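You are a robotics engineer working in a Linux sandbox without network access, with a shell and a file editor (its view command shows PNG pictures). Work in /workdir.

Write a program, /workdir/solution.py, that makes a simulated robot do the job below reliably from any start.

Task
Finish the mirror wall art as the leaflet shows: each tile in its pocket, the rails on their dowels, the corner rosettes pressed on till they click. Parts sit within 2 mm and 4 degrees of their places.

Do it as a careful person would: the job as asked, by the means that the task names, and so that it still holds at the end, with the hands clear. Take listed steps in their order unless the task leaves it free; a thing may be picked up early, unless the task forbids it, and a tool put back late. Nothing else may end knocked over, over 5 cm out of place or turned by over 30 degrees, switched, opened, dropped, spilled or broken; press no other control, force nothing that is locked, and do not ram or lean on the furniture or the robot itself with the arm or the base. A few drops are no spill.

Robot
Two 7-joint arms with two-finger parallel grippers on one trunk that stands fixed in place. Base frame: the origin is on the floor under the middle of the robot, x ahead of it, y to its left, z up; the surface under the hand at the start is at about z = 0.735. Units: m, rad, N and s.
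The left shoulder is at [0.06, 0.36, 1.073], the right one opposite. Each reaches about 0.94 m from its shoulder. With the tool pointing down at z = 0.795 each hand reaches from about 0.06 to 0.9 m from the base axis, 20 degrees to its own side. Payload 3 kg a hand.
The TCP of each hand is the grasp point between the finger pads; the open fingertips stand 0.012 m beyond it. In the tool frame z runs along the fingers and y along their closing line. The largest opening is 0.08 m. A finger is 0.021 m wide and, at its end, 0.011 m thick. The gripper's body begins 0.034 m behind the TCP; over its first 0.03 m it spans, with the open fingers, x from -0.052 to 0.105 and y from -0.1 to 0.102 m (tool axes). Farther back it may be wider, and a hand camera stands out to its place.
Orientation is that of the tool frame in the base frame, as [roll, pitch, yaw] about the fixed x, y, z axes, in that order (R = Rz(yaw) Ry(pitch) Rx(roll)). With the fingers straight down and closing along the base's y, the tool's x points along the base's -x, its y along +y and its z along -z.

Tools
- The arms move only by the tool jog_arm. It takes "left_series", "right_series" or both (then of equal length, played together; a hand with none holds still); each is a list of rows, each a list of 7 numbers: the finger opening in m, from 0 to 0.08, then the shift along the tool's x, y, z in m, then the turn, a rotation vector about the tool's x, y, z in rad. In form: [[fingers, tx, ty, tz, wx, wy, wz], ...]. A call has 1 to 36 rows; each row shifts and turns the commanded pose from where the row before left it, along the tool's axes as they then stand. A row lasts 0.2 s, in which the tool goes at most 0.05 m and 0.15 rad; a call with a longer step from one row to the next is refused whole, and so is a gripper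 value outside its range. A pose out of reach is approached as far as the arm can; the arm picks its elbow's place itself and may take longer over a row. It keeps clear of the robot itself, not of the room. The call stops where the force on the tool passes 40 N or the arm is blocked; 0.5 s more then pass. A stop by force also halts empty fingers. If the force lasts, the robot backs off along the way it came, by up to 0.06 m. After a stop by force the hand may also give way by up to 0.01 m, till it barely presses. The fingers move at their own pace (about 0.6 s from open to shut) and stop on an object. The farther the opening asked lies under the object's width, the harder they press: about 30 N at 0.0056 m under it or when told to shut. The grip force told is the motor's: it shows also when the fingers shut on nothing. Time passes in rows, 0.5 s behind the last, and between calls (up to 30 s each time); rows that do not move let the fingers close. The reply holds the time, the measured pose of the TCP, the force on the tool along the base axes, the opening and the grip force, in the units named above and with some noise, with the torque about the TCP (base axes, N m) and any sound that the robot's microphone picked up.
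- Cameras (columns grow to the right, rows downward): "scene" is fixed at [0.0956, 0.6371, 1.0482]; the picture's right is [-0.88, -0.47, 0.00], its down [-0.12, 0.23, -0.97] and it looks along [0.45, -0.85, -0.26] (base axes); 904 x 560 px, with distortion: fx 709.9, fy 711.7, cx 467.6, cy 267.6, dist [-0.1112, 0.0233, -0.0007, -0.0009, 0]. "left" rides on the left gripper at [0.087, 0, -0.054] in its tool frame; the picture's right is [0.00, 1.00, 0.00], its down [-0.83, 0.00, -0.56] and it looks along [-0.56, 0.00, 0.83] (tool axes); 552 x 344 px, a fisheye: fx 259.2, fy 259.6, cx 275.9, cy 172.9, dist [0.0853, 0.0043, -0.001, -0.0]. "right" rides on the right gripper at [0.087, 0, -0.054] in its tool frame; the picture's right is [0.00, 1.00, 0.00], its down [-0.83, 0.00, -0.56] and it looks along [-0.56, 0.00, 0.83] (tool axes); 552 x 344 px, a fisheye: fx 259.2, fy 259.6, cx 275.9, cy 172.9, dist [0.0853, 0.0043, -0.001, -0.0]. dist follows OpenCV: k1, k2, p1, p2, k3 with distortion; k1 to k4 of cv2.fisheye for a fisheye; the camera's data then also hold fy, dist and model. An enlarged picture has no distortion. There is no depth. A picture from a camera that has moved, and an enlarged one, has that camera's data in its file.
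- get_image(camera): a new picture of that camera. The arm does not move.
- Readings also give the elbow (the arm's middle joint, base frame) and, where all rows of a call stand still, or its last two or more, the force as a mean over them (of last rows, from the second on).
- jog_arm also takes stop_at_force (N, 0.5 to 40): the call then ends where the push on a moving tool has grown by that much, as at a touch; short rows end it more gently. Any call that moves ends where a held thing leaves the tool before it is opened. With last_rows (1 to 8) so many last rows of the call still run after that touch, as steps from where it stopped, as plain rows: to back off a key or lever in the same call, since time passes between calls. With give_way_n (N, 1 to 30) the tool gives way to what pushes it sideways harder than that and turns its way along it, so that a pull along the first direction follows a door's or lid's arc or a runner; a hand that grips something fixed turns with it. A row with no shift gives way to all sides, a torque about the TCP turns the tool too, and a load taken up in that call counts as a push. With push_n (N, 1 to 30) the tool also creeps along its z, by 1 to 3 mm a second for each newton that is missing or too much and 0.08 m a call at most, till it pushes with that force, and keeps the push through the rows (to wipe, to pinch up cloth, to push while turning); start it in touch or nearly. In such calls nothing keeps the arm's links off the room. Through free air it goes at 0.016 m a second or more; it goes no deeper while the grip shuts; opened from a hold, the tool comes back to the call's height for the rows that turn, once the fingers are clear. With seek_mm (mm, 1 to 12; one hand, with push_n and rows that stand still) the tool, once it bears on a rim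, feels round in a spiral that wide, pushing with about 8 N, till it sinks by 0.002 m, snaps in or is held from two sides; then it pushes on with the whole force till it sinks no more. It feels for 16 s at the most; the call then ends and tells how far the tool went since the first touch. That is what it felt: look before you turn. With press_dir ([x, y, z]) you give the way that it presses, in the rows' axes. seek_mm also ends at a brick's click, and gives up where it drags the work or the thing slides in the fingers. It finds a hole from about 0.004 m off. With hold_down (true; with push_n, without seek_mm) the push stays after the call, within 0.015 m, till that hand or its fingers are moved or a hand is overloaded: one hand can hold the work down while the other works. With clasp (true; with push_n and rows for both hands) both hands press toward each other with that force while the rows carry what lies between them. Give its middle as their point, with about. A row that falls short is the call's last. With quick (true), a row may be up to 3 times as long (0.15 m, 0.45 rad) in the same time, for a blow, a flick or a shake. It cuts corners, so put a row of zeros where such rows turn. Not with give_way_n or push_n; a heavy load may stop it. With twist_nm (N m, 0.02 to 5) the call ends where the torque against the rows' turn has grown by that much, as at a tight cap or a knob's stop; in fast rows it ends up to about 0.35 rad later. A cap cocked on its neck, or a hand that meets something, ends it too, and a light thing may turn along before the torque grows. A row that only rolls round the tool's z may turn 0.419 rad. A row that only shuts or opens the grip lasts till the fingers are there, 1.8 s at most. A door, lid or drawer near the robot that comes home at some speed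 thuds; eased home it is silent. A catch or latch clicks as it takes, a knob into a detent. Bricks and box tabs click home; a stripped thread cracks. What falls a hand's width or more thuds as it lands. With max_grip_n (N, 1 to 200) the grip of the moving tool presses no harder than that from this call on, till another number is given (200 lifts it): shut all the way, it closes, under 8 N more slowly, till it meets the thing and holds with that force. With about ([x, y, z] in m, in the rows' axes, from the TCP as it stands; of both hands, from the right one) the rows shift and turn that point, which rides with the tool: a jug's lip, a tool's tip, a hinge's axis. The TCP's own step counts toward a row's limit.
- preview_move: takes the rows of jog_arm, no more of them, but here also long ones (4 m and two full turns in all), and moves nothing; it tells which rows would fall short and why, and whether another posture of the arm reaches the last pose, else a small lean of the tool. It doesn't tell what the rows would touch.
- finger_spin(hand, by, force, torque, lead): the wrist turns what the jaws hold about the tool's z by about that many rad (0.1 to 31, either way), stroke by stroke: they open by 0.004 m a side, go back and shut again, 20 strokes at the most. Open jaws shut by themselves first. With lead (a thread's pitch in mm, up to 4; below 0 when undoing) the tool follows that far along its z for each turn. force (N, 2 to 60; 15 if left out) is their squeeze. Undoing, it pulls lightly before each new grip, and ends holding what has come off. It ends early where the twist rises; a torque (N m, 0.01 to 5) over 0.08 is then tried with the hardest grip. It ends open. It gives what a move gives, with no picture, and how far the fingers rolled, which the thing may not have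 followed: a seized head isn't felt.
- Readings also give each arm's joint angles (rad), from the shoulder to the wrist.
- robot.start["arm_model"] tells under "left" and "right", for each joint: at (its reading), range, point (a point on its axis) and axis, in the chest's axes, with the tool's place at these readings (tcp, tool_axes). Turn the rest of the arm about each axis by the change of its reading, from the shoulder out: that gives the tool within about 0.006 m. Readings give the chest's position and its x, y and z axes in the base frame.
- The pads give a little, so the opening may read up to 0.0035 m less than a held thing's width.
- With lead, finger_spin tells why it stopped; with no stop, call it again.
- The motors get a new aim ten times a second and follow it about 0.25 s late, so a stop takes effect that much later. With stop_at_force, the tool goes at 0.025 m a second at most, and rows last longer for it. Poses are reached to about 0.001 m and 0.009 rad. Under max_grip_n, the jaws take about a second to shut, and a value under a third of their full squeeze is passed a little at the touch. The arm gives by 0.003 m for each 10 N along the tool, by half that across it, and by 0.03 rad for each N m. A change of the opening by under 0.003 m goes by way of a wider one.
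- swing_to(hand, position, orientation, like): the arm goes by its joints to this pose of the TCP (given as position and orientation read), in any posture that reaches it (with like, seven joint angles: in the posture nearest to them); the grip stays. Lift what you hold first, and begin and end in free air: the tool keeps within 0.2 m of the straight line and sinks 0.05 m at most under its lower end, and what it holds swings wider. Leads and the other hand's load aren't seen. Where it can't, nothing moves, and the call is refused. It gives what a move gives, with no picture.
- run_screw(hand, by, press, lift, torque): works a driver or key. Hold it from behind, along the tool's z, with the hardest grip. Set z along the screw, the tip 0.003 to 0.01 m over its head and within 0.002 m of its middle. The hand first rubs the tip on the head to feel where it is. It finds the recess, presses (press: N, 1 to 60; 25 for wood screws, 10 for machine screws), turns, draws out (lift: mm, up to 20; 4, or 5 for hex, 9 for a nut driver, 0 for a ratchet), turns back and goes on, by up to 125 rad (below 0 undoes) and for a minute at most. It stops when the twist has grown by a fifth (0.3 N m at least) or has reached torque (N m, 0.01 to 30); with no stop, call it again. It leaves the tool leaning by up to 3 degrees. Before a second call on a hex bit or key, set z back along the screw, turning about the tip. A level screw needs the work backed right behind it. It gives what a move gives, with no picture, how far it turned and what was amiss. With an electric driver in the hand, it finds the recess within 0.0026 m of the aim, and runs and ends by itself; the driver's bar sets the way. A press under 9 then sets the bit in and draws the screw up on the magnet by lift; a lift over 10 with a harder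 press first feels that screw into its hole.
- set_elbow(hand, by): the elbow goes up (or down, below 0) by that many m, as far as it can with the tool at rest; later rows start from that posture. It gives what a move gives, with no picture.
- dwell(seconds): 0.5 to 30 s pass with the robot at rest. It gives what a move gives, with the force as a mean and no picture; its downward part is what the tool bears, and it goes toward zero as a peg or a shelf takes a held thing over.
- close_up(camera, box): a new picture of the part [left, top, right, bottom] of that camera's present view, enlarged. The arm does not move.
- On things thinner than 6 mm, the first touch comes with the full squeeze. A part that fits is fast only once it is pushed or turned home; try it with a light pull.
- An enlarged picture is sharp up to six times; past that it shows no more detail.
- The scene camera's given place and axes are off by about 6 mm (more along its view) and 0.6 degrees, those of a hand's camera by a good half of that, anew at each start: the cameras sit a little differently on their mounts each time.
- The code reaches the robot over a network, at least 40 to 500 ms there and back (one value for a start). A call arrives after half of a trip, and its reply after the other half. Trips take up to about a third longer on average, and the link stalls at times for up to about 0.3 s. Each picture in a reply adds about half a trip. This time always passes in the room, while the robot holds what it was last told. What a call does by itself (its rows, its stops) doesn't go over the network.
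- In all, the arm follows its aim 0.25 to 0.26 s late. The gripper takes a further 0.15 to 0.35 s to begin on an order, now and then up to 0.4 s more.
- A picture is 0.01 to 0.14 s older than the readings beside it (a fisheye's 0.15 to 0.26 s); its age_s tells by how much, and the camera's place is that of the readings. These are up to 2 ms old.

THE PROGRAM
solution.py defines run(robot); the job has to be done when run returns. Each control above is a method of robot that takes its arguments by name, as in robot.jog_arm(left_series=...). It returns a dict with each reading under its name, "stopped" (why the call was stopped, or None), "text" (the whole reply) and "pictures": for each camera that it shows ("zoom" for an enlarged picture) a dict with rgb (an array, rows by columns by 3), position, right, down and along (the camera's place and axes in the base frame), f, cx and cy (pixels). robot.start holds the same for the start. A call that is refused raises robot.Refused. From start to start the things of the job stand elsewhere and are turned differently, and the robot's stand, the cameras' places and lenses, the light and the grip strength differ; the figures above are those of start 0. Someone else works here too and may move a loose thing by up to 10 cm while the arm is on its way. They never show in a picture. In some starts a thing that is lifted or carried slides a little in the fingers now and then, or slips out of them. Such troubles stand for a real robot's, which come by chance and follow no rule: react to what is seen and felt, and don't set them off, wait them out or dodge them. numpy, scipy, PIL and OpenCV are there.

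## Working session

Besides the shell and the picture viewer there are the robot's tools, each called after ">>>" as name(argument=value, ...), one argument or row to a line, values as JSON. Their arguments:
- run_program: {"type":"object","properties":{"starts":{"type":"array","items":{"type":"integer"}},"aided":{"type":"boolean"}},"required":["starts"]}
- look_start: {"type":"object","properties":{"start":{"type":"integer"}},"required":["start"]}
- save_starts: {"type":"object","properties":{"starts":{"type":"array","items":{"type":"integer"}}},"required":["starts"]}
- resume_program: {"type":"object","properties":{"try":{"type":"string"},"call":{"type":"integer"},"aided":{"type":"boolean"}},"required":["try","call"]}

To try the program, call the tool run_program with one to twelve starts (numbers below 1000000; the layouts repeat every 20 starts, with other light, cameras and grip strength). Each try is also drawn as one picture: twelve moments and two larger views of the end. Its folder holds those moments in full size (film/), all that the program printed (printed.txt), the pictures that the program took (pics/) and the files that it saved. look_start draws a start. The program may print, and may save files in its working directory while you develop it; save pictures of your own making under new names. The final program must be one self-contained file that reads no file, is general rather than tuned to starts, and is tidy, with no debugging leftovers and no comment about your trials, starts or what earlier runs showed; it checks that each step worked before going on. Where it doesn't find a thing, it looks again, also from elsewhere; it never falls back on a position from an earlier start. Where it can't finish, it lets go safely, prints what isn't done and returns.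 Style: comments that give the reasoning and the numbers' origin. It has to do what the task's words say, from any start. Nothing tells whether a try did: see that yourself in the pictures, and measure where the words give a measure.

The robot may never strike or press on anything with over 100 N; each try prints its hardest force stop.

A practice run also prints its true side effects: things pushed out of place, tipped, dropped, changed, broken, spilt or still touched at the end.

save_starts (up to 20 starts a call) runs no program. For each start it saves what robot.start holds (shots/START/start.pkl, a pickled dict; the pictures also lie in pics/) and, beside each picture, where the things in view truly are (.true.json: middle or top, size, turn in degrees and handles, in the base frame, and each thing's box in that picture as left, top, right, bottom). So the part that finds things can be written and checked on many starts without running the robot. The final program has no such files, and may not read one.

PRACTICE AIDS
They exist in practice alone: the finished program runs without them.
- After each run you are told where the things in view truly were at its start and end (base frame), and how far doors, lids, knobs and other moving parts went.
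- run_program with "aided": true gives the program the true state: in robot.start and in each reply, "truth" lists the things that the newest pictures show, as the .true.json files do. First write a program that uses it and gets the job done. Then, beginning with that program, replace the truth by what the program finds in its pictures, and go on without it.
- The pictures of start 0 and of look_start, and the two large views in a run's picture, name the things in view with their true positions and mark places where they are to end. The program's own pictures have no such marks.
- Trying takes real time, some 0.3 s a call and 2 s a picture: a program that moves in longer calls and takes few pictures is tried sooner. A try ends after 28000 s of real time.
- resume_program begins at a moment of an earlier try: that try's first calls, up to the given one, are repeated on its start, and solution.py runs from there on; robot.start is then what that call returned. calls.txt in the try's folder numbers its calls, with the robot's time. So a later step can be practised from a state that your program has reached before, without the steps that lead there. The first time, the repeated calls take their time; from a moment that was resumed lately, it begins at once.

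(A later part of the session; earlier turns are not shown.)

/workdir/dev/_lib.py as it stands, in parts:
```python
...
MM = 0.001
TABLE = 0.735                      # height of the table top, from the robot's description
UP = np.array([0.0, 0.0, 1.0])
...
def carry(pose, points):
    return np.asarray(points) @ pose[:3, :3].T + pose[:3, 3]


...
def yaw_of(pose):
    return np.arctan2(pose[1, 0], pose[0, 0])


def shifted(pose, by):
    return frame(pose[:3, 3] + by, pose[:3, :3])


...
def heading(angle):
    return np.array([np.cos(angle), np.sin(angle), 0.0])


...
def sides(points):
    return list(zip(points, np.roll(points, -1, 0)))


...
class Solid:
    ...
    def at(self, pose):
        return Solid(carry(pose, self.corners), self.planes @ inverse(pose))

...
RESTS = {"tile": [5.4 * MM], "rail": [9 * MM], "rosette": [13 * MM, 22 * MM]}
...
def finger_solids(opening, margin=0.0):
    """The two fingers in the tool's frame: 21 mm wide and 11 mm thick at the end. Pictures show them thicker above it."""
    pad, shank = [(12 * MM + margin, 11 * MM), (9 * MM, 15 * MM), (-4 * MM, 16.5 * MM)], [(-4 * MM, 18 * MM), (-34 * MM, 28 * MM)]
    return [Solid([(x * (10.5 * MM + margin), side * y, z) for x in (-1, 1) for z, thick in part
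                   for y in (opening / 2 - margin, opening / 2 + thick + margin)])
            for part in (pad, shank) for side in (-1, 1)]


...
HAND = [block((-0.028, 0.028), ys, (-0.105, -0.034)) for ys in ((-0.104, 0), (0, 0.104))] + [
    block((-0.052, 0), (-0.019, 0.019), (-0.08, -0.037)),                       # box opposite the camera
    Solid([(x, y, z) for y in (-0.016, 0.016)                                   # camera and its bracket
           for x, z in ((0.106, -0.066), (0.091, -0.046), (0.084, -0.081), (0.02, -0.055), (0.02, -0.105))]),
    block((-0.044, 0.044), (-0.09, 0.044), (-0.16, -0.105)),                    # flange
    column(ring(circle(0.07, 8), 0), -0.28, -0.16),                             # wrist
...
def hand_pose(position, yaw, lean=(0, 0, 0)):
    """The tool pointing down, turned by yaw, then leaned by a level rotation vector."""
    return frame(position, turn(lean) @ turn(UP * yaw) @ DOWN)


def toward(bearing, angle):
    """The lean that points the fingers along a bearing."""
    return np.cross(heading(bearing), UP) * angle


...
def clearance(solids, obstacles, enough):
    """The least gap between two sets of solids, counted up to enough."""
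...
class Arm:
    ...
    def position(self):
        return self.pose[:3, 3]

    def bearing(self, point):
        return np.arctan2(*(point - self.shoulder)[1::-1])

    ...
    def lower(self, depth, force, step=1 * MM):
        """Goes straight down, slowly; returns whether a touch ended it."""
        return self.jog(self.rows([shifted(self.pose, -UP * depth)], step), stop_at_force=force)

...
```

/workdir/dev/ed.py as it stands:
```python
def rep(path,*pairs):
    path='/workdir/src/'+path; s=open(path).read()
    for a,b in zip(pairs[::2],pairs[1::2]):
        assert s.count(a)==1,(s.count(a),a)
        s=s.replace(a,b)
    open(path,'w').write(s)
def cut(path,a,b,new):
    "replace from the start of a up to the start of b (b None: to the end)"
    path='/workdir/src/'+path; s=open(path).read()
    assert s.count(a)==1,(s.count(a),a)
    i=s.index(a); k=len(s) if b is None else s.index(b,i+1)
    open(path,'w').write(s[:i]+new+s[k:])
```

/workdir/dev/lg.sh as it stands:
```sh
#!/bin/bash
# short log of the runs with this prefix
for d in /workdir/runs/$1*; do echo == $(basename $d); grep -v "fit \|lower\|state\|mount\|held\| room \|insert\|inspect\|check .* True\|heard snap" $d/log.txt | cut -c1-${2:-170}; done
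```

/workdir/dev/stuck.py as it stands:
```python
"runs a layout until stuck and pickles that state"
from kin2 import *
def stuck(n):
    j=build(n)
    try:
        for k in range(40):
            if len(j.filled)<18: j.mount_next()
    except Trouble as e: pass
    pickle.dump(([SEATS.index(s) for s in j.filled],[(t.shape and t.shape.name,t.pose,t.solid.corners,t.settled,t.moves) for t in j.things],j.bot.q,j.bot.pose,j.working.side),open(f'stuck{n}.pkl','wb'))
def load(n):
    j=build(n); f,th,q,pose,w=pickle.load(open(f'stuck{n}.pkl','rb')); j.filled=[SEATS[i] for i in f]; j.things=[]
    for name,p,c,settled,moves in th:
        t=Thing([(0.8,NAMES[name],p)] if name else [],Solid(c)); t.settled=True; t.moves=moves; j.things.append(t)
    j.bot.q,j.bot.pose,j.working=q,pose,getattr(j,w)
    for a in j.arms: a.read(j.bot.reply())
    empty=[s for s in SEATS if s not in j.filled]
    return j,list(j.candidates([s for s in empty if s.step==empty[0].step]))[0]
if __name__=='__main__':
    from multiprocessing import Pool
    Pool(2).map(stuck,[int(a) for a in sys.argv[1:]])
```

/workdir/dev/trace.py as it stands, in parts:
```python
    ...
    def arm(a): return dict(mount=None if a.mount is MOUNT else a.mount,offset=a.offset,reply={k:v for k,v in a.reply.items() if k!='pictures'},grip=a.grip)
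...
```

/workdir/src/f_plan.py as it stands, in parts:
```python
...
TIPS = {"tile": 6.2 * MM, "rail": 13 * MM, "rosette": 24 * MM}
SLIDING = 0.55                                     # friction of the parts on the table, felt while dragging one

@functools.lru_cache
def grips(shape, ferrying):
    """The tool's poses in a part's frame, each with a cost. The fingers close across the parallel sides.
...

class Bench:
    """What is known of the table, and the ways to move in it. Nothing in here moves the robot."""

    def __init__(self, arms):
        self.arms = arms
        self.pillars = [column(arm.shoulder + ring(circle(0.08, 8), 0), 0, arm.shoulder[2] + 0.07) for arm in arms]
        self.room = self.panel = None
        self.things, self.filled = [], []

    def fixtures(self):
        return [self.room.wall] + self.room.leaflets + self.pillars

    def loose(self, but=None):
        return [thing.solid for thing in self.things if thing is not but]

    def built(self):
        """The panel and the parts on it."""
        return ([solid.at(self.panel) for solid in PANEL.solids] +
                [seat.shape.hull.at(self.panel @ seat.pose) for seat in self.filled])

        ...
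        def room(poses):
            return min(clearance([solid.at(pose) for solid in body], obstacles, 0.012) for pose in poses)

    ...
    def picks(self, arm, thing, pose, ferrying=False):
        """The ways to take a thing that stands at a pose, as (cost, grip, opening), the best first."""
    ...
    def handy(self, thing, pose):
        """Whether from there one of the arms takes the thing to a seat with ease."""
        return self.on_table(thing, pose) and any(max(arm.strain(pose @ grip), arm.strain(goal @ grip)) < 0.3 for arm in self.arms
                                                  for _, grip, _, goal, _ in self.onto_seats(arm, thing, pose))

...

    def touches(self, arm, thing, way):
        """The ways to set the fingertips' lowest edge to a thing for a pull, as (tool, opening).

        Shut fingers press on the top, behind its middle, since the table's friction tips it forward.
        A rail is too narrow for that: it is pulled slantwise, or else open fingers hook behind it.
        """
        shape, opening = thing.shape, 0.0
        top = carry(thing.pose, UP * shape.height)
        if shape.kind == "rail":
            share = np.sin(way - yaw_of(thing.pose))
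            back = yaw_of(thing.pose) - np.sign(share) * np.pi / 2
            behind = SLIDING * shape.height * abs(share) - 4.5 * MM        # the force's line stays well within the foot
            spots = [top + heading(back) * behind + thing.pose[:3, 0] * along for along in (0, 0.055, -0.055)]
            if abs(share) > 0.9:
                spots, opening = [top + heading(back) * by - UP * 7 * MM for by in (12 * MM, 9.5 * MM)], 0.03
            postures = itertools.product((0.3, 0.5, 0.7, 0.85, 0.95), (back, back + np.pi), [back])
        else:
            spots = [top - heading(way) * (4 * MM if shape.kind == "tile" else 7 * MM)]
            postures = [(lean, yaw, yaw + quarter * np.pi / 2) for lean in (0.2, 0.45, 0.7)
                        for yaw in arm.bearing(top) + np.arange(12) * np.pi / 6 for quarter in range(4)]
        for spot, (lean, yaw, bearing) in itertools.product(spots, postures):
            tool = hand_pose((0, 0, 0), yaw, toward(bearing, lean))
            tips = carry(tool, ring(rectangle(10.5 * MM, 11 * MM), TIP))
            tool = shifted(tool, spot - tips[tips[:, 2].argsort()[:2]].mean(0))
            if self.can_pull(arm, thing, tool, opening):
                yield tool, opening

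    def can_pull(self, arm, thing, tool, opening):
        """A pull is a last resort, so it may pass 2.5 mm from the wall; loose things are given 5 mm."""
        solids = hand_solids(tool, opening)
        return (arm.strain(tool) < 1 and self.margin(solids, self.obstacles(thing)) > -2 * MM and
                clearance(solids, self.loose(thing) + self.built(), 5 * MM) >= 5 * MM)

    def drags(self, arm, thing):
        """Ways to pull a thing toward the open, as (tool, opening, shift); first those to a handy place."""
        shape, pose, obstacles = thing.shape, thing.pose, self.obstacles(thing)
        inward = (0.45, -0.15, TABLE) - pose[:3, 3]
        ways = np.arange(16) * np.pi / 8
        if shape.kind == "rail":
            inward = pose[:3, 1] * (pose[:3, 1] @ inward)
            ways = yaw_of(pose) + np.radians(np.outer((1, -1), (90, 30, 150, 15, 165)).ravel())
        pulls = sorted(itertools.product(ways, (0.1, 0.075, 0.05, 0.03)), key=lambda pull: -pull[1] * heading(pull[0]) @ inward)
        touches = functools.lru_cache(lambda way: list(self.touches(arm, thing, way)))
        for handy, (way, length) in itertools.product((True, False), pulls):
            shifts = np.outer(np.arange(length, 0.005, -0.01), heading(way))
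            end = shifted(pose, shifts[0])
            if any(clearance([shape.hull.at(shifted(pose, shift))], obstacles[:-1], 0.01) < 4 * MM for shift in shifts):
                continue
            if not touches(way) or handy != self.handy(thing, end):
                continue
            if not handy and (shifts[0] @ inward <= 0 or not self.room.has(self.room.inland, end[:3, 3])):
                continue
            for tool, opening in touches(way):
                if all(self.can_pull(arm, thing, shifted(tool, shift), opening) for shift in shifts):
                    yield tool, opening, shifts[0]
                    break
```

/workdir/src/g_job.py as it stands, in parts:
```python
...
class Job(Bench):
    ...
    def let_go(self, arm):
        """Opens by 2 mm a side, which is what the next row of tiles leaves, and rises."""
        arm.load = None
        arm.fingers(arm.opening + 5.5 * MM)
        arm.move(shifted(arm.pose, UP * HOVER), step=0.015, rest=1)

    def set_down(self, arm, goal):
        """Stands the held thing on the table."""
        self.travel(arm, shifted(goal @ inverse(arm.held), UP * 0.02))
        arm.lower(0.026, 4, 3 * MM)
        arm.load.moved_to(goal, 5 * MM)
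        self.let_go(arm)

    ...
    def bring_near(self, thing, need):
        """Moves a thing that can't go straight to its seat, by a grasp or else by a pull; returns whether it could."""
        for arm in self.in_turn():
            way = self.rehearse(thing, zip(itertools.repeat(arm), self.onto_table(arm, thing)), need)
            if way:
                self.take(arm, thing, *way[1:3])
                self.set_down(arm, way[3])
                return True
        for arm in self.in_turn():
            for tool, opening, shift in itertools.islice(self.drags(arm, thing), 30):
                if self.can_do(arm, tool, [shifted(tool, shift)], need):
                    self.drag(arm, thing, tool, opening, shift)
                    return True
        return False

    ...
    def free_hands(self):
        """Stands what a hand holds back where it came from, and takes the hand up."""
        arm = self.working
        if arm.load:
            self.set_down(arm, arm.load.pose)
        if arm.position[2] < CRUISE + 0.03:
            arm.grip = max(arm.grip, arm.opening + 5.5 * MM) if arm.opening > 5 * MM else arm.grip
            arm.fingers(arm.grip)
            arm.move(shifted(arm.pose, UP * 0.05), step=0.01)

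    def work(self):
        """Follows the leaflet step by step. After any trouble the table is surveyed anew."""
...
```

```bash
cd /workdir/dev; cat > _e.py <<'E'
from ed import *
cut('f_plan.py','@functools.lru_cache\ndef grips','class Bench','''def tips_down(yaw, bearing, lean):
    """A leaning tool whose shut fingers have the middle of their lowest edge at the origin."""
    tool = hand_pose((0, 0, 0), yaw, toward(bearing, lean))
    tips = carry(tool, np.vstack([pad.corners for pad in finger_solids(0)[:2]]))
    return shifted(tool, -tips[tips[:, 2] < tips[:, 2].min() + 0.1 * MM].mean(0))


@functools.lru_cache
def grips(shape, ferrying):
    """The tool's poses in a part's frame, each with a cost. The fingers close across the parallel sides.

    For reach the hand may lean, best with the camera's side raised. A part that is only moved on the
    table may be taken lower down and at more of a slant.
    """
    yaws = np.arange(0, 2 * np.pi, np.pi if shape.period else np.pi / 8)
    alongs = {"tile": (5,), "rail": (12, 24, 45, 65) if ferrying else (12, 24), "rosette": ()}[shape.kind]
    leans = np.arange(-4, 7) / 8 if ferrying else (0, 0.25) if shape.kind == "tile" else (0, 0.25, 0.5)
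    tips, found = 3 * MM if ferrying and shape.kind != "rosette" else TIPS[shape.kind], []
    for yaw, along, lean in itertools.product(yaws, [0, *alongs, *-np.array(alongs)], leans):
        tool = hand_pose((along * MM, 0, 0), yaw, toward(yaw + np.pi, lean))
        tool = shifted(tool, UP * (tips - carry(tool, finger_solids(0)[0].corners)[:, 2].min()))
        if clearance([solid.at(tool) for solid in HAND], [shape.hull], 3 * MM) >= 3 * MM:
            found.append((3 * abs(along) * MM / shape.radius + (3 if shape.kind == "tile" else 1) * abs(lean), tool))
    return found


''')
cut('f_plan.py','    def touches(self','    def can_pull','''    def touches(self, arm, thing, way, lean):
        """The ways to set the fingertips' lowest edge to a thing for a pull, as (tool, opening).

        Shut fingers press on the top, behind its middle, since the table's friction tips it forward.
        A rail is too narrow for that: it is pulled slantwise, or else open fingers hook behind it.
        """
        shape, opening = thing.shape, 0.0
        top = carry(thing.pose, UP * shape.height)
        if shape.kind == "rail":
            share = np.sin(way - yaw_of(thing.pose))
            back = yaw_of(thing.pose) - np.sign(share) * np.pi / 2
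            behind = SLIDING * shape.height * abs(share) - 4.5 * MM        # the force's line stays well within the foot
            spots = [top + heading(back) * behind + thing.pose[:3, 0] * along for along in (0, 0.055, -0.055)]
            if abs(share) > 0.9:
                spots, opening = [top + heading(back) * by - UP * 7 * MM for by in (12 * MM, 9.5 * MM)], 0.03
            tools = [tips_down(yaw, back, lean) for yaw in (back, back + np.pi)]
        else:
            spots = [top - heading(way) * (4 * MM if shape.kind == "tile" else 7 * MM)]
            tools = [tips_down(yaw, yaw + quarter * np.pi / 2, lean)
                     for quarter in (2, 0, 1, 3) for yaw in arm.bearing(top) + np.arange(24) * np.pi / 12]
        tools = [shifted(tool, spot) for spot in spots for tool in tools]
        return [(tool, opening) for tool in tools if self.can_pull(arm, thing, tool, opening)]

''')
cut('f_plan.py','    def drags(self',None,'''    def drags(self, arm, thing):
        """Ways to pull a thing toward the open, as (tool, opening, shift).

        First come those to a handy place, then those to where it can be grasped, then any that gains ground.
        """
        shape, pose, obstacles = thing.shape, thing.pose, self.fixtures() + self.loose(thing) + self.built()
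        inward = (0.45, -0.15, TABLE) - pose[:3, 3]
        ways, leans = np.arange(16) * np.pi / 8, (0.2, 0.1, 0.3, 0.45, 0.6, 0.75)
        if shape.kind == "rail":
            inward, leans = pose[:3, 1] * (pose[:3, 1] @ inward), (0.3, 0.5, 0.7, 0.85, 0.95)
            ways = yaw_of(pose) + np.radians(np.outer((1, -1), (90, 30, 150, 15, 165)).ravel())
        pulls = sorted(itertools.product(ways, (0.1, 0.075, 0.05, 0.03)), key=lambda pull: -pull[1] * heading(pull[0]) @ inward)
        touches = functools.cache(functools.partial(self.touches, arm, thing))

        def steps(way, length):
            return np.outer(np.arange(length, 0.005, -0.01), heading(way))

        @functools.cache
        def rank(way, length):
            end = shifted(pose, length * heading(way))
            if clearance([shape.hull.at(shifted(pose, step)) for step in steps(way, length)], obstacles, 4 * MM) < 4 * MM:
                return None
            if self.handy(thing, end):
                return 0
            if heading(way) @ inward <= 0 or end[0, 3] < self.room.front + 0.025:
                return None
            return 1 if any(self.picks(hand, thing, end, True) for hand in self.arms) else 2

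        for best, (way, length), lean in itertools.product(range(3), pulls, leans):
            for tool, opening in touches(way, lean) if rank(way, length) == best else ():
                if all(self.can_pull(arm, thing, shifted(tool, step), opening) for step in steps(way, length)):
                    yield tool, opening, length * heading(way)
                    break
''')
rep('g_job.py','self.drags(arm, thing), 30)','self.drags(arm, thing), 40)')
E
python3 _e.py; export OMP_NUM_THREADS=1 OPENBLAS_NUM_THREADS=1; time python3 kin2.py 4 8 14 18 | cut -c1-200
```

```text
L4 filled 18 worst 0.019 swings 11 4|4LLLLLLLLLL|R|L|RRRRR|L cpu 79 slowest 18
  !! left gap 0.069@(4, 2) miss 0.000 low 0.000 hand 0.002 from [0.61 0.16 0.76] to [0.57 0.14 0.76] q [ 1.2  0.8 -0.7  2.1  0.6  0.6  1.6] load None
  DRAG left gold tile 47 x 20 [0.608 0.153] wall 794 press lean 0.20 shift [-46. -19.]
  DRAG left gold tile 47 x 20 [0.561 0.133] wall 775 press lean 0.20 shift [-53. -53.]
  FERRY right long rail [ 0.42 -0.51] lean 0.00 open 12 -> [ 0.5 -0.1]
  DRAG right short rail [ 0.428 -0.564] wall 77 hook lean 0.30 shift [ -9. 100.]
  DRAG right short rail [ 0.312 -0.623] wall 18 press lean 0.95 shift [83. 55.]
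  DRAG right short rail [ 0.33  -0.611] wall 30 hook lean 0.95 shift [ -6. 100.]
L8 filled 18 worst 0.045 swings 0 4|3L|RRR|L|R||RRRRRRRRRRRR cpu 24 slowest 2
  right black tile 40 x 20 [ 0.66 -0.05] lean 0.25 open 4 -> seat5
  FERRY left silver tile 57 x 20 [0.86 0.02] lean 0.75 open 12 -> [0.66 0.06]
  right short rail [ 0.63 -0.58] lean 0.50 open 12 -> seat12
  DRAG right short rail [ 0.604 -0.63 ] wall 60 hook lean 0.30 shift [ -3. 100.]
L14 filled 18 worst 0.021 swings 21 4|4LLL|R|L|RR|LLL|RR|L|RRRR|L cpu 58 slowest 8
  FERRY left black tile 61 x 30 [0.67 0.1 ] lean 0.00 open 12 -> [0.67 0.1 ]
  right long rail [ 0.38 -0.43] lean 0.50 open 12 -> seat11
  DRAG right short rail [ 0.228 -0.433] wall 157 hook lean 0.70 shift [50. -1.]
  DRAG right short rail [ 0.359 -0.517] wall 74 hook lean 0.85 shift [-19.  98.]
L18 filled 18 worst 0.000 swings 12 4|4LLLLLLLLLL|RRRRRRR|L cpu 88 slowest 26
  FERRY left silver tile 45 x 24 [0.63 0.15] lean 0.75 open 12 -> [0.62 0.1 ]
  right long rail [ 0.38 -0.47] lean 0.50 open 12 -> seat11
  DRAG right short rail [ 0.323 -0.54 ] wall 100 hook lean 0.70 shift [26. 97.]
  DRAG right short rail [ 0.376 -0.622] wall 18 press lean 0.95 shift [-42.  27.]
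  DRAG right short rail [ 0.357 -0.61 ] wall 30 hook lean 0.95 shift [  5. 100.]
  !! right gap 0.032@(0, 0) miss 0.014 low 0.000 hand 0.020 from [ 0.56 -0.08  0.86] to [ 0.48 -0.25  1.01] q [ 1.3 -0.5 -1.   2.5 -0.5  1.   1. ] load None
  FERRY right rosette [ 0.5  -0.56] lean 0.25 open 12 -> [ 0.34 -0.42]
real	2m51.411s
user	4m10.546s
sys	0m0.410s
```

```bash
cd /workdir/dev; cat > _e.py <<'E'
from ed import *
rep('g_job.py','''        if arm.load:
            self.set_down(arm, arm.load.pose)
''','''        if arm.load:
            try:
                self.set_down(arm, arm.load.pose)
            except Trouble:
                if arm.load:                       # there is no way back, so it is put down where the hand is
                    arm.lower(arm.position[2] - TABLE, 4, 3 * MM)
                    self.let_go(arm)
''')
E
python3 _e.py; ./mkd.sh xtruth
export OMP_NUM_THREADS=1 OPENBLAS_NUM_THREADS=1; (nice python3 kin2.py 0 1 2 3 5 6 7 9 10 11 12 13 15 16 17 19 > kin_all.txt 2>&1 &) 
```

```text
(no output)
```

>>> run_program(
  starts=[4,18],
  aided=true,
)

```text
start 4: the program ran to its end; ended at 1224 s after 584 calls; force stops 4, the hardest at 40 N; side effects: none; picture: runs/032_start4/film.png
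truly, at the start (base frame, m): painted art panel middle [0.355, -0.243, 0.745], turned -87.0 degrees; gold mirror tile middle [0.607, 0.153, 0.742], turned 65.0 degrees; black mirror tile middle [0.513, -0.061, 0.742], turned -76.0 degrees; silver mirror tile middle [0.48, 0.216, 0.742], turned -27.0 degrees; silver mirror tile middle [0.29, 0.064, 0.742], turned 80.0 degrees; gold mirror tile middle [0.285, -0.013, 0.742], turned -89.0 degrees; silver mirror tile middle [0.417, 0.017, 0.742], turned -55.0 degrees; black mirror tile middle [0.347, 0.188, 0.742], turned -111.0 degrees; black mirror tile middle [0.505, 0.152, 0.742], turned 35.0 degrees; silver mirror tile middle [0.43, 0.164, 0.742], turned -9.0 degrees; gold mirror tile middle [0.349, -0.006, 0.742], turned -88.0 degrees; long frame rail middle [0.361, -0.434, 0.746], turned 3.0 degrees; long frame rail middle [0.422, -0.508, 0.746], turned -1.0 degrees; short frame rail middle [0.311, -0.623, 0.746], turned 3.0 degrees; short frame rail middle [0.428, -0.563, 0.746], turned 5.0 degrees; corner rosette middle [0.578, -0.104, 0.754], turned -129.0 degrees
truly, at the end (base frame, m): painted art panel middle [0.357, -0.243, 0.745], turned -87.0 degrees; gold mirror tile middle [0.377, -0.162, 0.758], turned -75.0 degrees; black mirror tile middle [0.387, -0.197, 0.758], turned -75.0 degrees; silver mirror tile middle [0.4, -0.242, 0.758], turned -75.0 degrees; silver mirror tile middle [0.336, -0.169, 0.758], turned -75.0 degrees; gold mirror tile middle [0.35, -0.215, 0.758], turned -75.0 degrees; silver mirror tile middle [0.364, -0.269, 0.758], turned -75.0 degrees; black mirror tile middle [0.376, -0.31, 0.758], turned -75.0 degrees; black mirror tile middle [0.311, -0.237, 0.758], turned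 -75.0 degrees; silver mirror tile middle [0.324, -0.284, 0.758], turned -75.0 degrees; gold mirror tile middle [0.333, -0.32, 0.758], turned -75.0 degrees; long frame rail middle [0.453, -0.238, 0.755], turned 93.0 degrees; long frame rail middle [0.261, -0.248, 0.755], turned -87.0 degrees; short frame rail middle [0.315, -0.623, 0.746], turned 1.0 degrees; short frame rail middle [0.349, -0.107, 0.755], turned 3.0 degrees; corner rosette middle [0.578, -0.104, 0.754], turned -129.0 degrees
Looking again: the silver tile 50 x 30 has been moved.
Looking again: the right arm stopped in row 29 (right hand): the force on the tool passed its limit at 40 N (the readings are from after the stop); the commanded pose is now the measured one.
Looking again: the right arm stopped in row 26 (right hand): the force on the tool passed its limit at 40 N (the readings are from after the stop); the commanded pose is now the measured one.
Looking again: the right arm stopped in row 29 (right hand): the force on the tool passed its limit at 40 N (the readings are from after the stop); the commanded pose is now the measured one.
Looking again: the right arm stopped in row 11 (right hand): the arm was blocked (arm near the robot's body); the commanded pose is now the measured one.
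Looking again: the right arm stopped in row 28 (right hand): the force on the tool passed its limit at 40 N (the readings are from after the stop); the commanded pose is now the measured one.
Not done: short rail, rosette, rosette, rosette, rosette

start 18: the program ran to its end; ended at 1242 s after 563 calls; force stops 0; side effects: none; picture: runs/032_start18/film.png
truly, at the start (base frame, m): painted art panel middle [0.349, -0.23, 0.745], turned -91.0 degrees; gold mirror tile middle [0.385, 0.195, 0.742], turned 52.0 degrees; black mirror tile middle [0.452, 0.121, 0.742], turned -7.0 degrees; silver mirror tile middle [0.269, 0.075, 0.742], turned -98.0 degrees; silver mirror tile middle [0.328, 0.086, 0.742], turned 154.0 degrees; gold mirror tile middle [0.543, 0.054, 0.742], turned -108.0 degrees; silver mirror tile middle [0.669, -0.026, 0.742], turned 16.0 degrees; black mirror tile middle [0.471, 0.026, 0.742], turned 75.0 degrees; black mirror tile middle [0.323, 0.226, 0.742], turned -70.0 degrees; silver mirror tile middle [0.624, 0.148, 0.742], turned 129.0 degrees; gold mirror tile middle [0.399, -0.03, 0.742], turned -19.0 degrees; long frame rail middle [0.388, -0.421, 0.746], turned -5.0 degrees; long frame rail middle [0.382, -0.475, 0.746], turned 0.0 degrees; short frame rail middle [0.376, -0.622, 0.746], turned -3.0 degrees; short frame rail middle [0.323, -0.54, 0.746], turned -15.0 degrees; corner rosette middle [0.577, -0.079, 0.754], turned 140.0 degrees
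truly, at the end (base frame, m): painted art panel middle [0.348, -0.229, 0.745], turned -91.0 degrees; gold mirror tile middle [0.375, -0.15, 0.758], turned -79.0 degrees; black mirror tile middle [0.383, -0.187, 0.758], turned -79.0 degrees; silver mirror tile middle [0.391, -0.232, 0.758], turned -79.0 degrees; silver mirror tile middle [0.333, -0.154, 0.758], turned -79.0 degrees; gold mirror tile middle [0.342, -0.202, 0.758], turned -79.0 degrees; silver mirror tile middle [0.353, -0.256, 0.758], turned -79.0 degrees; black mirror tile middle [0.363, -0.298, 0.758], turned -79.0 degrees; black mirror tile middle [0.303, -0.221, 0.758], turned -79.0 degrees; silver mirror tile middle [0.312, -0.269, 0.758], turned -79.0 degrees; gold mirror tile middle [0.319, -0.306, 0.758], turned -79.0 degrees; long frame rail middle [0.444, -0.231, 0.755], turned 89.0 degrees; long frame rail middle [0.252, -0.228, 0.755], turned 89.0 degrees; short frame rail middle [0.377, -0.626, 0.746], turned -3.0 degrees; short frame rail middle [0.346, -0.365, 0.755], turned -1.0 degrees; corner rosette middle [0.577, -0.079, 0.754], turned 140.0 degrees
Looking again: the silver tile 53 x 30 has been moved.
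Looking again: no part for step 5 is within reach.
Looking again: no part for step 5 is within reach.
Looking again: no part for step 5 is within reach.
Not done: short rail, rosette, rosette, rosette, rosette
```

```bash
cd /workdir; dev/lg.sh 032 190 | grep -v "^[0-9]*s c[0-9]* take\|push True\|park\| swing" | cut -c1-220; grep -v "DRAG\|FERRY\|seat" dev/kin_all.txt | cut -c1-170
```

```text
== 032_start18
0s c0 survey
217s c117 TROUBLE the silver tile 53 x 30 has been moved
220s c119 survey
532s c292 set_down left [620.0, 100.0, 735.0, 38.7]
697s c373 lean 0.7 4.0 [[0.323, -0.54, 0.746], -15.0, 0]
697s c373 drag right <short rail 0.85 [0.323, -0.54]> [319.8, -552.3, 765.8, -105.0] 0.03 [0.026, 0.097, 0.0]
718s c382   dragged [[0.349, -0.446, 0.746], -15.0, 0]
763s c408 lean 0.95 1.703 [[0.376, -0.622, 0.746], -3.0, 0]
763s c408 drag right <short rail 0.78 [0.375, -0.622]> [320.4, -617.0, 772.6, -93.4] 0.0 [0.045, 0.022, 0.0]
794s c414   dragged [[0.376, -0.623, 0.746], -3.0, 0]
820s c422 lean 0.95 1.494 [[0.376, -0.623, 0.746], -3.0, 0]
820s c422 drag right <short rail 0.78 [0.375, -0.623]> [320.7, -617.2, 772.6, -93.5] 0.0 [0.045, 0.022, 0.0]
841s c429   dragged [[0.376, -0.623, 0.746], -3.0, 0]
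869s c437 lean 0.95 0.953 [[0.376, -0.623, 0.746], -3.0, 0]
869s c437 drag right <short rail 0.78 [0.376, -0.623]> [321.2, -617.8, 772.6, -93.4] 0.0 [0.045, 0.022, 0.0]
889s c444   dragged [[0.377, -0.624, 0.746], -3.0, 0]
917s c452 lean 0.95 0.4 [[0.377, -0.624, 0.746], -3.0, 0]
917s c452 drag right <short rail 0.76 [0.377, -0.624]> [321.9, -618.4, 772.6, -93.3] 0.0 [0.045, 0.022, 0.0]
938s c459   dragged [[0.377, -0.625, 0.746], -3.0, 0]
963s c467 lean 0.95 -0.835 [[0.377, -0.625, 0.746], -3.0, 0]
963s c467 drag right <short rail 0.77 [0.377, -0.625]> [322.4, -619.7, 772.6, -93.0] 0.0 [0.045, 0.023, 0.0]
981s c472   dragged [[0.378, -0.626, 0.746], -4.0, 0]
1005s c480 lean 0.95 -1.81 [[0.378, -0.626, 0.746], -4.0, 0]
1005s c480 drag right <short rail 0.77 [0.378, -0.626]> [322.8, -620.5, 772.6, -93.8] 0.0 [-0.042, 0.028, 0.0]
1026s c487   dragged [[0.378, -0.626, 0.746], -3.0, 0]
1041s c492 TROUBLE no part for step 5 is within reach
1041s c492 survey
1121s c515 lean 0.95 -1.909 [[0.378, -0.626, 0.746], -3.0, 0]
1121s c515 drag right <short rail 0.77 [0.377, -0.626]> [322.2, -620.7, 772.5, -93.4] 0.0 [-0.042, 0.028, 0.0]
1142s c521   dragged [[0.377, -0.626, 0.746], -3.0, 0]
1157s c526 TROUBLE no part for step 5 is within reach
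1157s c526 survey
1223s c546 TROUBLE no part for step 5 is within reach
== 032_start4
0s c0 survey
135s c75 TROUBLE the silver tile 50 x 30 has been moved
138s c77 survey
395s c209 lean 0.3 -1.759 [[0.607, 0.153, 0.742], 65.0, 0]
395s c209 drag left <gold tile 47 x 20 0.78 [0.608, 0.152]> [617.2, 155.9, 763.5, -80.8] 0.0 [-0.035, -0.035, 0.0]
416s c217   dragged [[0.585, 0.125, 0.742], 65.0, 0]
434s c225 lean 0.2 -0.848 [[0.585, 0.125, 0.742], 65.0, 0]
434s c225 drag left <gold tile 47 x 20 0.84 [0.585, 0.125]> [586.3, 133.8, 762.7, 110.9] 0.0 [-0.092, -0.038, 0.0]
456s c233   dragged [[0.5, 0.09, 0.742], 66.0, 0]
658s c358 set_down right [500.0, -100.0, 735.0, 133.7]
724s c386 lean 0.3 4.0 [[0.428, -0.563, 0.746], 5.0, 0]
724s c386 drag right <short rail 0.90 [0.428, -0.563]> [429.7, -581.9, 764.7, 95.0] 0.03 [-0.009, 0.1, 0.0]
742s c392   dragged [[0.421, -0.464, 0.746], 5.0, 0]
798s c419 lean 0.95 1.037 [[0.311, -0.623, 0.746], 3.0, 0]
798s c419 drag right <short rail 0.73 [0.312, -0.623]> [366.7, -617.7, 772.5, -86.7] 0.0 [0.084, 0.055, 0.0]
816s c424   dragged [[0.312, -0.623, 0.746], 3.0, 0]
844s c432 lean 0.95 -1.727 [[0.312, -0.623, 0.746], 3.0, 0]
844s c432 drag right <short rail 0.80 [0.312, -0.623]> [312.4, -620.6, 772.5, -87.4] 0.0 [0.084, 0.054, 0.0]
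863s c438    STOP stopped in row 29 (right hand): the force on the tool passed its limit at 40 N (the readings are from after the stop); the commanded pose is now the m [385.9, -572.0, 750.6
863s c438 TROUBLE the right arm stopped in row 29 (right hand): the force on the tool passed its limit at 40 N (the readings are from after the stop); the commanded pose is now the measured 
867s c440 survey
924s c463 lean 0.95 -0.162 [[0.313, -0.623, 0.746], 2.0, 0]
924s c463 drag right <short rail 0.74 [0.313, -0.623]> [368.1, -619.1, 772.5, -87.7] 0.0 [0.085, 0.053, 0.0]
945s c470   dragged [[0.313, -0.623, 0.746], 2.0, 0]
973s c478 lean 0.95 -0.323 [[0.313, -0.623, 0.746], 2.0, 0]
973s c478 drag right <short rail 0.80 [0.313, -0.623]> [368.2, -619.3, 772.5, -88.0] 0.0 [0.085, 0.053, 0.0]
988s c482    STOP stopped in row 26 (right hand): the force on the tool passed its limit at 40 N (the readings are from after the stop); the commanded pose is now the m [429.8, -579.2, 750.6
988s c482 TROUBLE the right arm stopped in row 26 (right hand): the force on the tool passed its limit at 40 N (the readings are from after the stop); the commanded pose is now the measured 
991s c484 survey
1053s c507 lean 0.95 -0.536 [[0.313, -0.623, 0.746], 2.0, 0]
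1053s c507 drag right <short rail 0.75 [0.314, -0.623]> [368.6, -619.6, 772.6, -88.4] 0.0 [0.085, 0.052, 0.0]
1072s c514    STOP stopped in row 29 (right hand): the force on the tool passed its limit at 40 N (the readings are from after the stop); the commanded pose is now the m [446.1, -571.4, 750.
1072s c514 TROUBLE the right arm stopped in row 29 (right hand): the force on the tool passed its limit at 40 N (the readings are from after the stop); the commanded pose is now the measured
1076s c516 survey
1135s c539 lean 0.95 -1.674 [[0.314, -0.623, 0.746], 1.0, 0]
1135s c539 drag right <short rail 0.72 [0.315, -0.623]> [314.5, -620.9, 772.5, -89.4] 0.0 [0.086, 0.051, 0.0]
1139s c540    STOP stopped in row 11 (right hand): the arm was blocked (arm near the robot's body); the commanded pose is now the measured one [366.6, -502.0, 879.0, -91.9] 0.0
1139s c540 TROUBLE the right arm stopped in row 11 (right hand): the arm was blocked (arm near the robot's body); the commanded pose is now the measured one
1139s c540 survey
1199s c563 lean 0.95 -1.841 [[0.314, -0.623, 0.746], 1.0, 0]
1199s c563 drag right <short rail 0.71 [0.315, -0.623]> [314.7, -621.1, 772.5, -89.4] 0.0 [0.086, 0.051, 0.0]
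1215s c566    STOP stopped in row 28 (right hand): the force on the tool passed its limit at 40 N (the readings are from after the stop); the commanded pose is now the m [385.5, -577.5, 750.
1215s c566 TROUBLE the right arm stopped in row 28 (right hand): the force on the tool passed its limit at 40 N (the readings are from after the stop); the commanded pose is now the measured
L0 filled 18 worst 0.046 swings 3 4|4L|RRRRRRRRRRRRRRRRR cpu 26 slowest 6
L1 filled 18 worst 0.031 swings 11 4|4LLL|RRRRRRRRRRRRRRR cpu 42 slowest 9
L2 filled 18 worst 0.026 swings 1 4|4|RRRRRR||R|L|RRRRRRRRRR cpu 42 slowest 11
L3 filled 18 worst 0.032 swings 6 4|4LL|RRRRR|L|RRRRRRRRRR cpu 32 slowest 6
L5 filled 18 worst 0.001 swings 2 4|4|RRRRRR|L|RRRRRRRRRRR cpu 22 slowest 1
L6 filled 18 worst 0.027 swings 13 4|4LLLLL|R|LLLL|RRRRRRR|L cpu 67 slowest 28
L7 filled 18 worst 0.012 swings 9 4|4LLLLLL|RRRRRRRRRRRR cpu 27 slowest 3
L9 filled 18 worst 0.024 swings 5 4|4LLLLLLLL|RRRRRRRRRR cpu 22 slowest 2
L10 filled 18 worst 0.040 swings 3 4|3|RRRRRRRRRRRRRRRRRR cpu 22 slowest 2
L11 filled 18 worst 0.021 swings 10 4|4LLLLLLLLLL|RRRRRRR|L cpu 47 slowest 23
L12 filled 18 worst 0.012 swings 14 4|4L|RRRRRR|LL||L|RRRRRRR|L cpu 70 slowest 15
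  !! left gap 0.098@(6, 0) miss 0.075 low 0.000 hand 0.020 from [ 0.25 -0.32  0.9 ] to [0.42 0.4  1.3 ] q [-0.4 -0.6  0.2  2.   0.1  1.7 -0.2] load None
L13 filled 18 worst 0.016 swings 14 4|4LL|RRRRRR|LL|RRRRRRR|L cpu 39 slowest 4
L15 filled 18 worst 0.028 swings 7 4|4LLLL|RRR|LL|RRRRRRRR|L cpu 29 slowest 3
L16 filled 18 worst 0.039 swings 4 4|4L|RRRRRRRRRRRRRRRRR cpu 32 slowest 5
  !! right gap 0.099@(4, 0) miss 0.000 low 0.000 hand 0.003 from [ 0.74 -0.02  0.75] to [ 0.48 -0.37  0.8 ] q [-0.1  0.2  0.1  2.6 -0.1  0.3  1.4] load black tile 61 x 30
L17 filled 18 worst 0.035 swings 11 4|4LLL|RRRRRRRRRRRRRRR cpu 26 slowest 4
L19 filled 18 worst 0.057 swings 4 4|4LL|RRRR|L|RRRRRRRRRRR cpu 19 slowest 2
```

View /workdir/runs/032_start4/film.png

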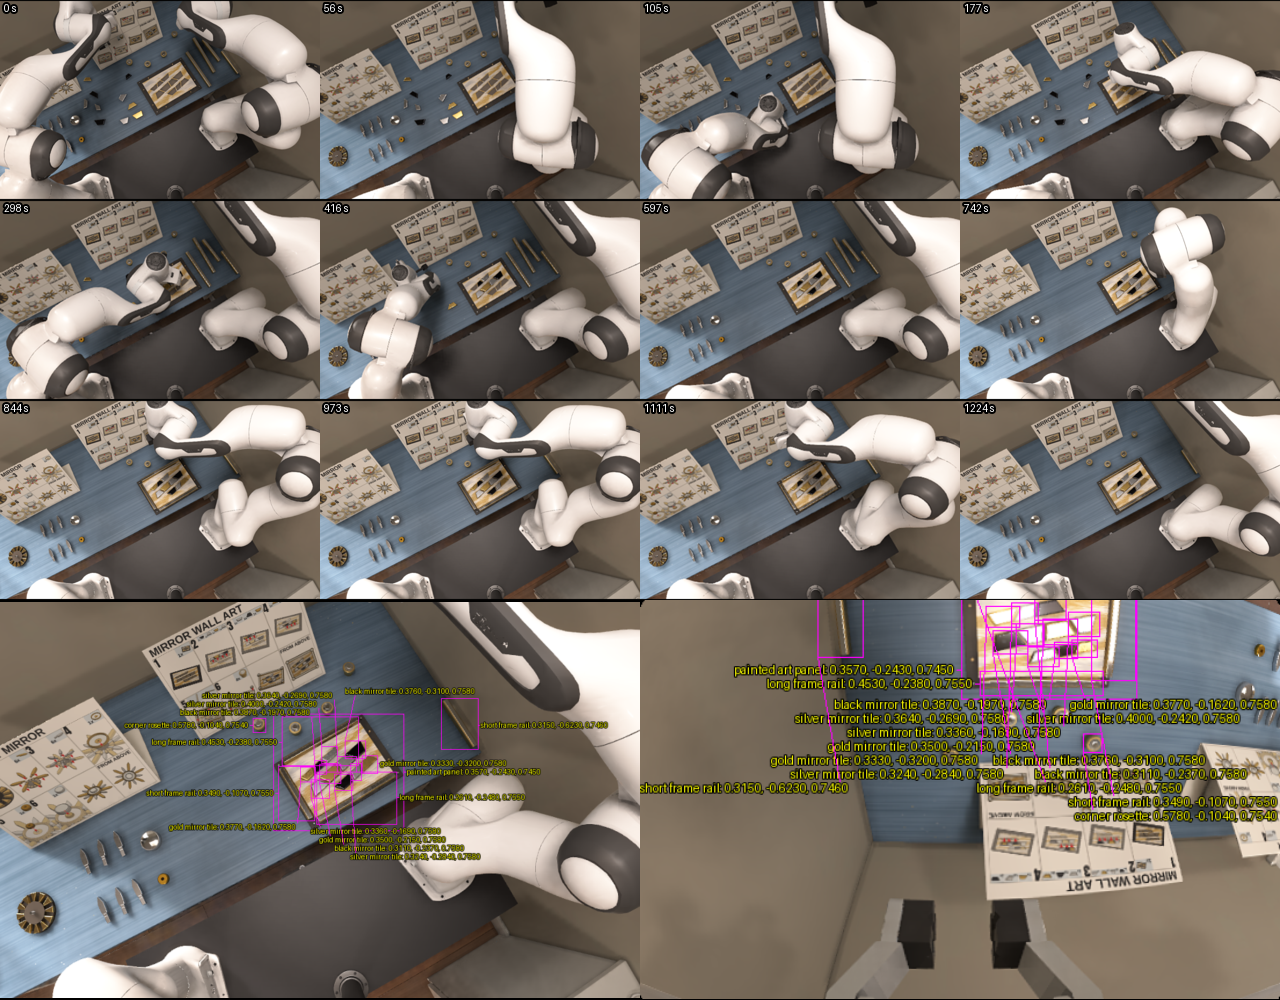

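```bash
cd /workdir/runs; for r in 032_start18:408:414 032_start18:422:429 032_start4:419:424 032_start4:209:217 032_start4:225:233; do IFS=: read d a b <<< $r; echo $d; awk -v a=$a -v b=$b '$1>a+1 && $1<=b' $d/joints.txt | cut -d']' -f1; awk -v a=$a -v b=$b '{c=substr($2,2)+0} c>a && c<=b' $d/log.txt | grep lower; done; ls 032_start4 | grep -v "pkl"; grep -rhi "wall\|side effect" */printed.txt */result* 2>/dev/null | sort | uniq -c | sort -rn | head -5 | cut -c1-200; grep -n "drag\|dragged" 0[12]*/log.txt 030*/log.txt | grep -i "rail\|dragged" | cut -c1-150 | tail -32
```

```text
032_start18
410 783 right [319.2, -616.8, 788.4, -93.8
411 784 right [320.5, -617.1, 788.1, -93.2
412 788 right [321.2, -617.9, 772.5, -93.3
413 792 right [366.2, -595.1, 755.4, -93.2
414 794 right [366.1, -595.7, 776.0, -93.3
788s c412     lower 20.0 2 -> True 15.6 [0.4, 0.1, 0.4]
032_start18
424 829 right [321.3, -617.3, 788.7, -93.2
425 830 right [321.4, -617.3, 788.8, -93.7
426 831 right [320.3, -617.1, 787.6, -93.5
427 835 right [321.7, -618.4, 772.6, -93.5
428 839 right [365.9, -595.7, 753.1, -93.5
429 841 right [366.2, -595.9, 773.0, -93.5
835s c427     lower 20.0 2 -> True 15.0 [0.8, 0.3, 1.1]
032_start4
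421 803 right [366.9, -618.0, 787.8, -86.3
422 808 right [366.6, -620.2, 772.6, -86.3
423 814 right [447.8, -563.4, 750.6, -85.9
424 816 right [449.0, -563.3, 768.6, -86.0
808s c422     lower 20.0 2 -> True 15.2 [0.0, -0.9, 0.3]
032_start4
211 403 left [618.1, 156.1, 778.5, -80.9
212 404 left [618.1, 156.1, 778.6, -80.9
213 405 left [617.2, 156.5, 778.7, -80.4
214 406 left [617.9, 155.9, 778.0, -81.0
215 410 left [617.1, 155.8, 763.3, -80.9
216 414 left [583.9, 121.6, 763.2, -80.8
217 416 left [581.5, 119.6, 778.4, -80.8
410s c215     lower 20.0 2 -> True 14.7 [0.2, -0.3, 0.1]
032_start4
227 441 left [587.0, 132.8, 778.7, 111.0
228 442 left [586.9, 132.8, 777.6, 111.0
229 443 left [585.6, 134.0, 778.2, 110.5
230 444 left [586.6, 133.5, 778.1, 111.0
231 448 left [586.4, 132.9, 762.7, 111.0
232 454 left [498.5, 95.6, 762.3, 111.2
233 456 left [495.0, 95.2, 777.6, 111.1
448s c231     lower 20.0 2 -> True 15.4 [1.2, 0.2, -0.2]
calls.txt
film
film.png
joints.txt
log.txt
pics
printed.txt
solution.py
      3 The wall art is finished.
017_start22/log.txt:222:631s c338 drag right <short rail 0.90 [0.546, -0.556]> [545.8, -566.6, 771.0, 89.7] [[-0.013, 0.015, 0.0], [0.0, 0.03, 0.0], [
017_start22/log.txt:233:698s c364 drag right <short rail 0.88 [0.535, -0.535]> [534.5, -546.0, 771.0, 89.0] [[-0.013, 0.015, 0.0], [0.001, 0.03, 0.0],
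017_start22/log.txt:265:815s c417 drag right <short rail 0.88 [0.539, -0.612]> [539.5, -615.6, 772.9, 98.0] [[-0.015, 0.013, 0.0], [-0.004, 0.03, 0.0]
017_start22/log.txt:276:884s c444 drag right <short rail 0.89 [0.531, -0.607]> [532.1, -611.9, 772.9, 97.8] [[-0.015, 0.013, 0.0], [-0.004, 0.03, 0.0]
017_start22/log.txt:287:950s c471 drag right <short rail 0.87 [0.523, -0.6]> [524.3, -606.4, 772.6, 97.0] [[-0.015, 0.013, 0.0], [-0.004, 0.03, 0.0], 
017_start22/log.txt:298:1023s c501 drag right <short rail 0.90 [0.519, -0.584]> [519.7, -592.7, 771.9, 97.2] [[-0.015, 0.013, 0.0], [-0.004, 0.03, 0.0
019_start22/log.txt:56:194s c95 drag right <short rail 0.89 [0.546, -0.556]> [546.0, -568.5, 771.7, 89.6] [0.001, 0.1, 0.0]
019_start22/log.txt:68:249s c117 drag right <short rail 0.89 [0.546, -0.552]> [546.0, -564.6, 771.7, 90.0] [0.0, 0.1, 0.0]
019_start22/log.txt:80:305s c139 drag right <short rail 0.90 [0.546, -0.55]> [545.9, -563.3, 771.7, 89.9] [0.0, 0.1, 0.0]
019_start22/log.txt:92:363s c163 drag right <short rail 0.90 [0.546, -0.547]> [546.1, -560.1, 771.7, 89.7] [0.001, 0.1, 0.0]
019_start22/log.txt:104:424s c187 drag right <short rail 0.89 [0.546, -0.543]> [546.1, -556.0, 771.7, 89.7] [0.0, 0.1, 0.0]
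019_start22/log.txt:116:480s c209 drag right <short rail 0.90 [0.546, -0.539]> [546.2, -552.1, 771.8, 89.8] [0.0, 0.1, 0.0]
024_start24/log.txt:51:201s c86 drag right <short rail 0.73 [0.427, -0.563]> [429.1, -581.8, 764.8, 95.1] 0.03 [-0.009, 0.1, 0.0]
024_start24/log.txt:53:223s c92   dragged [[0.421, -0.464, 0.746], 5.0, 0]
026_start24/log.txt:61:238s c118 drag right <short rail 0.70 [0.428, -0.563]> [429.2, -581.2, 764.7, 95.1] 0.03 [-0.009, 0.1, 0.0]
026_start24/log.txt:63:260s c127   dragged [[0.425, -0.526, 0.746], 5.0, 0]
026_start24/log.txt:109:464s c226 drag right <short rail 0.66 [0.311, -0.623]> [366.0, -618.8, 773.0, 93.5] 0.0 [0.083, 0.055, 0.0]
026_start24/log.txt:123:550s c258 drag right <short rail 0.64 [0.312, -0.622]> [367.1, -620.7, 773.0, 93.6] 0.0 [0.083, 0.055, 0.0]
026_start24/log.txt:125:579s c267   dragged [[0.327, -0.615, 0.746], 3.0, 0]
026_start24/log.txt:177:819s c376 drag right <short rail 0.57 [0.327, -0.615]> [326.8, -616.4, 773.0, 93.3] 0.0 [0.084, 0.055, 0.0]
026_start24/log.txt:179:846s c384   dragged [[0.356, -0.599, 0.746], 4.0, 0]
026_start24/log.txt:234:1106s c501 drag right <short rail 0.64 [0.355, -0.599]> [356.1, -608.7, 765.9, -85.9] 0.03 [-0.007, 0.1, 0.0]
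026_start24/log.txt:245:1183s c539 drag right <short rail 0.65 [0.355, -0.599]> [356.3, -611.6, 766.1, 94.0] 0.03 [-0.007, 0.1, 0.0]
030_start0/log.txt:228:674s c326 drag right <short rail 0.84 [0.444, -0.598]> [447.2, -609.8, 766.0, 106.4] 0.03 [-0.028, 0.096, 0.0]
```

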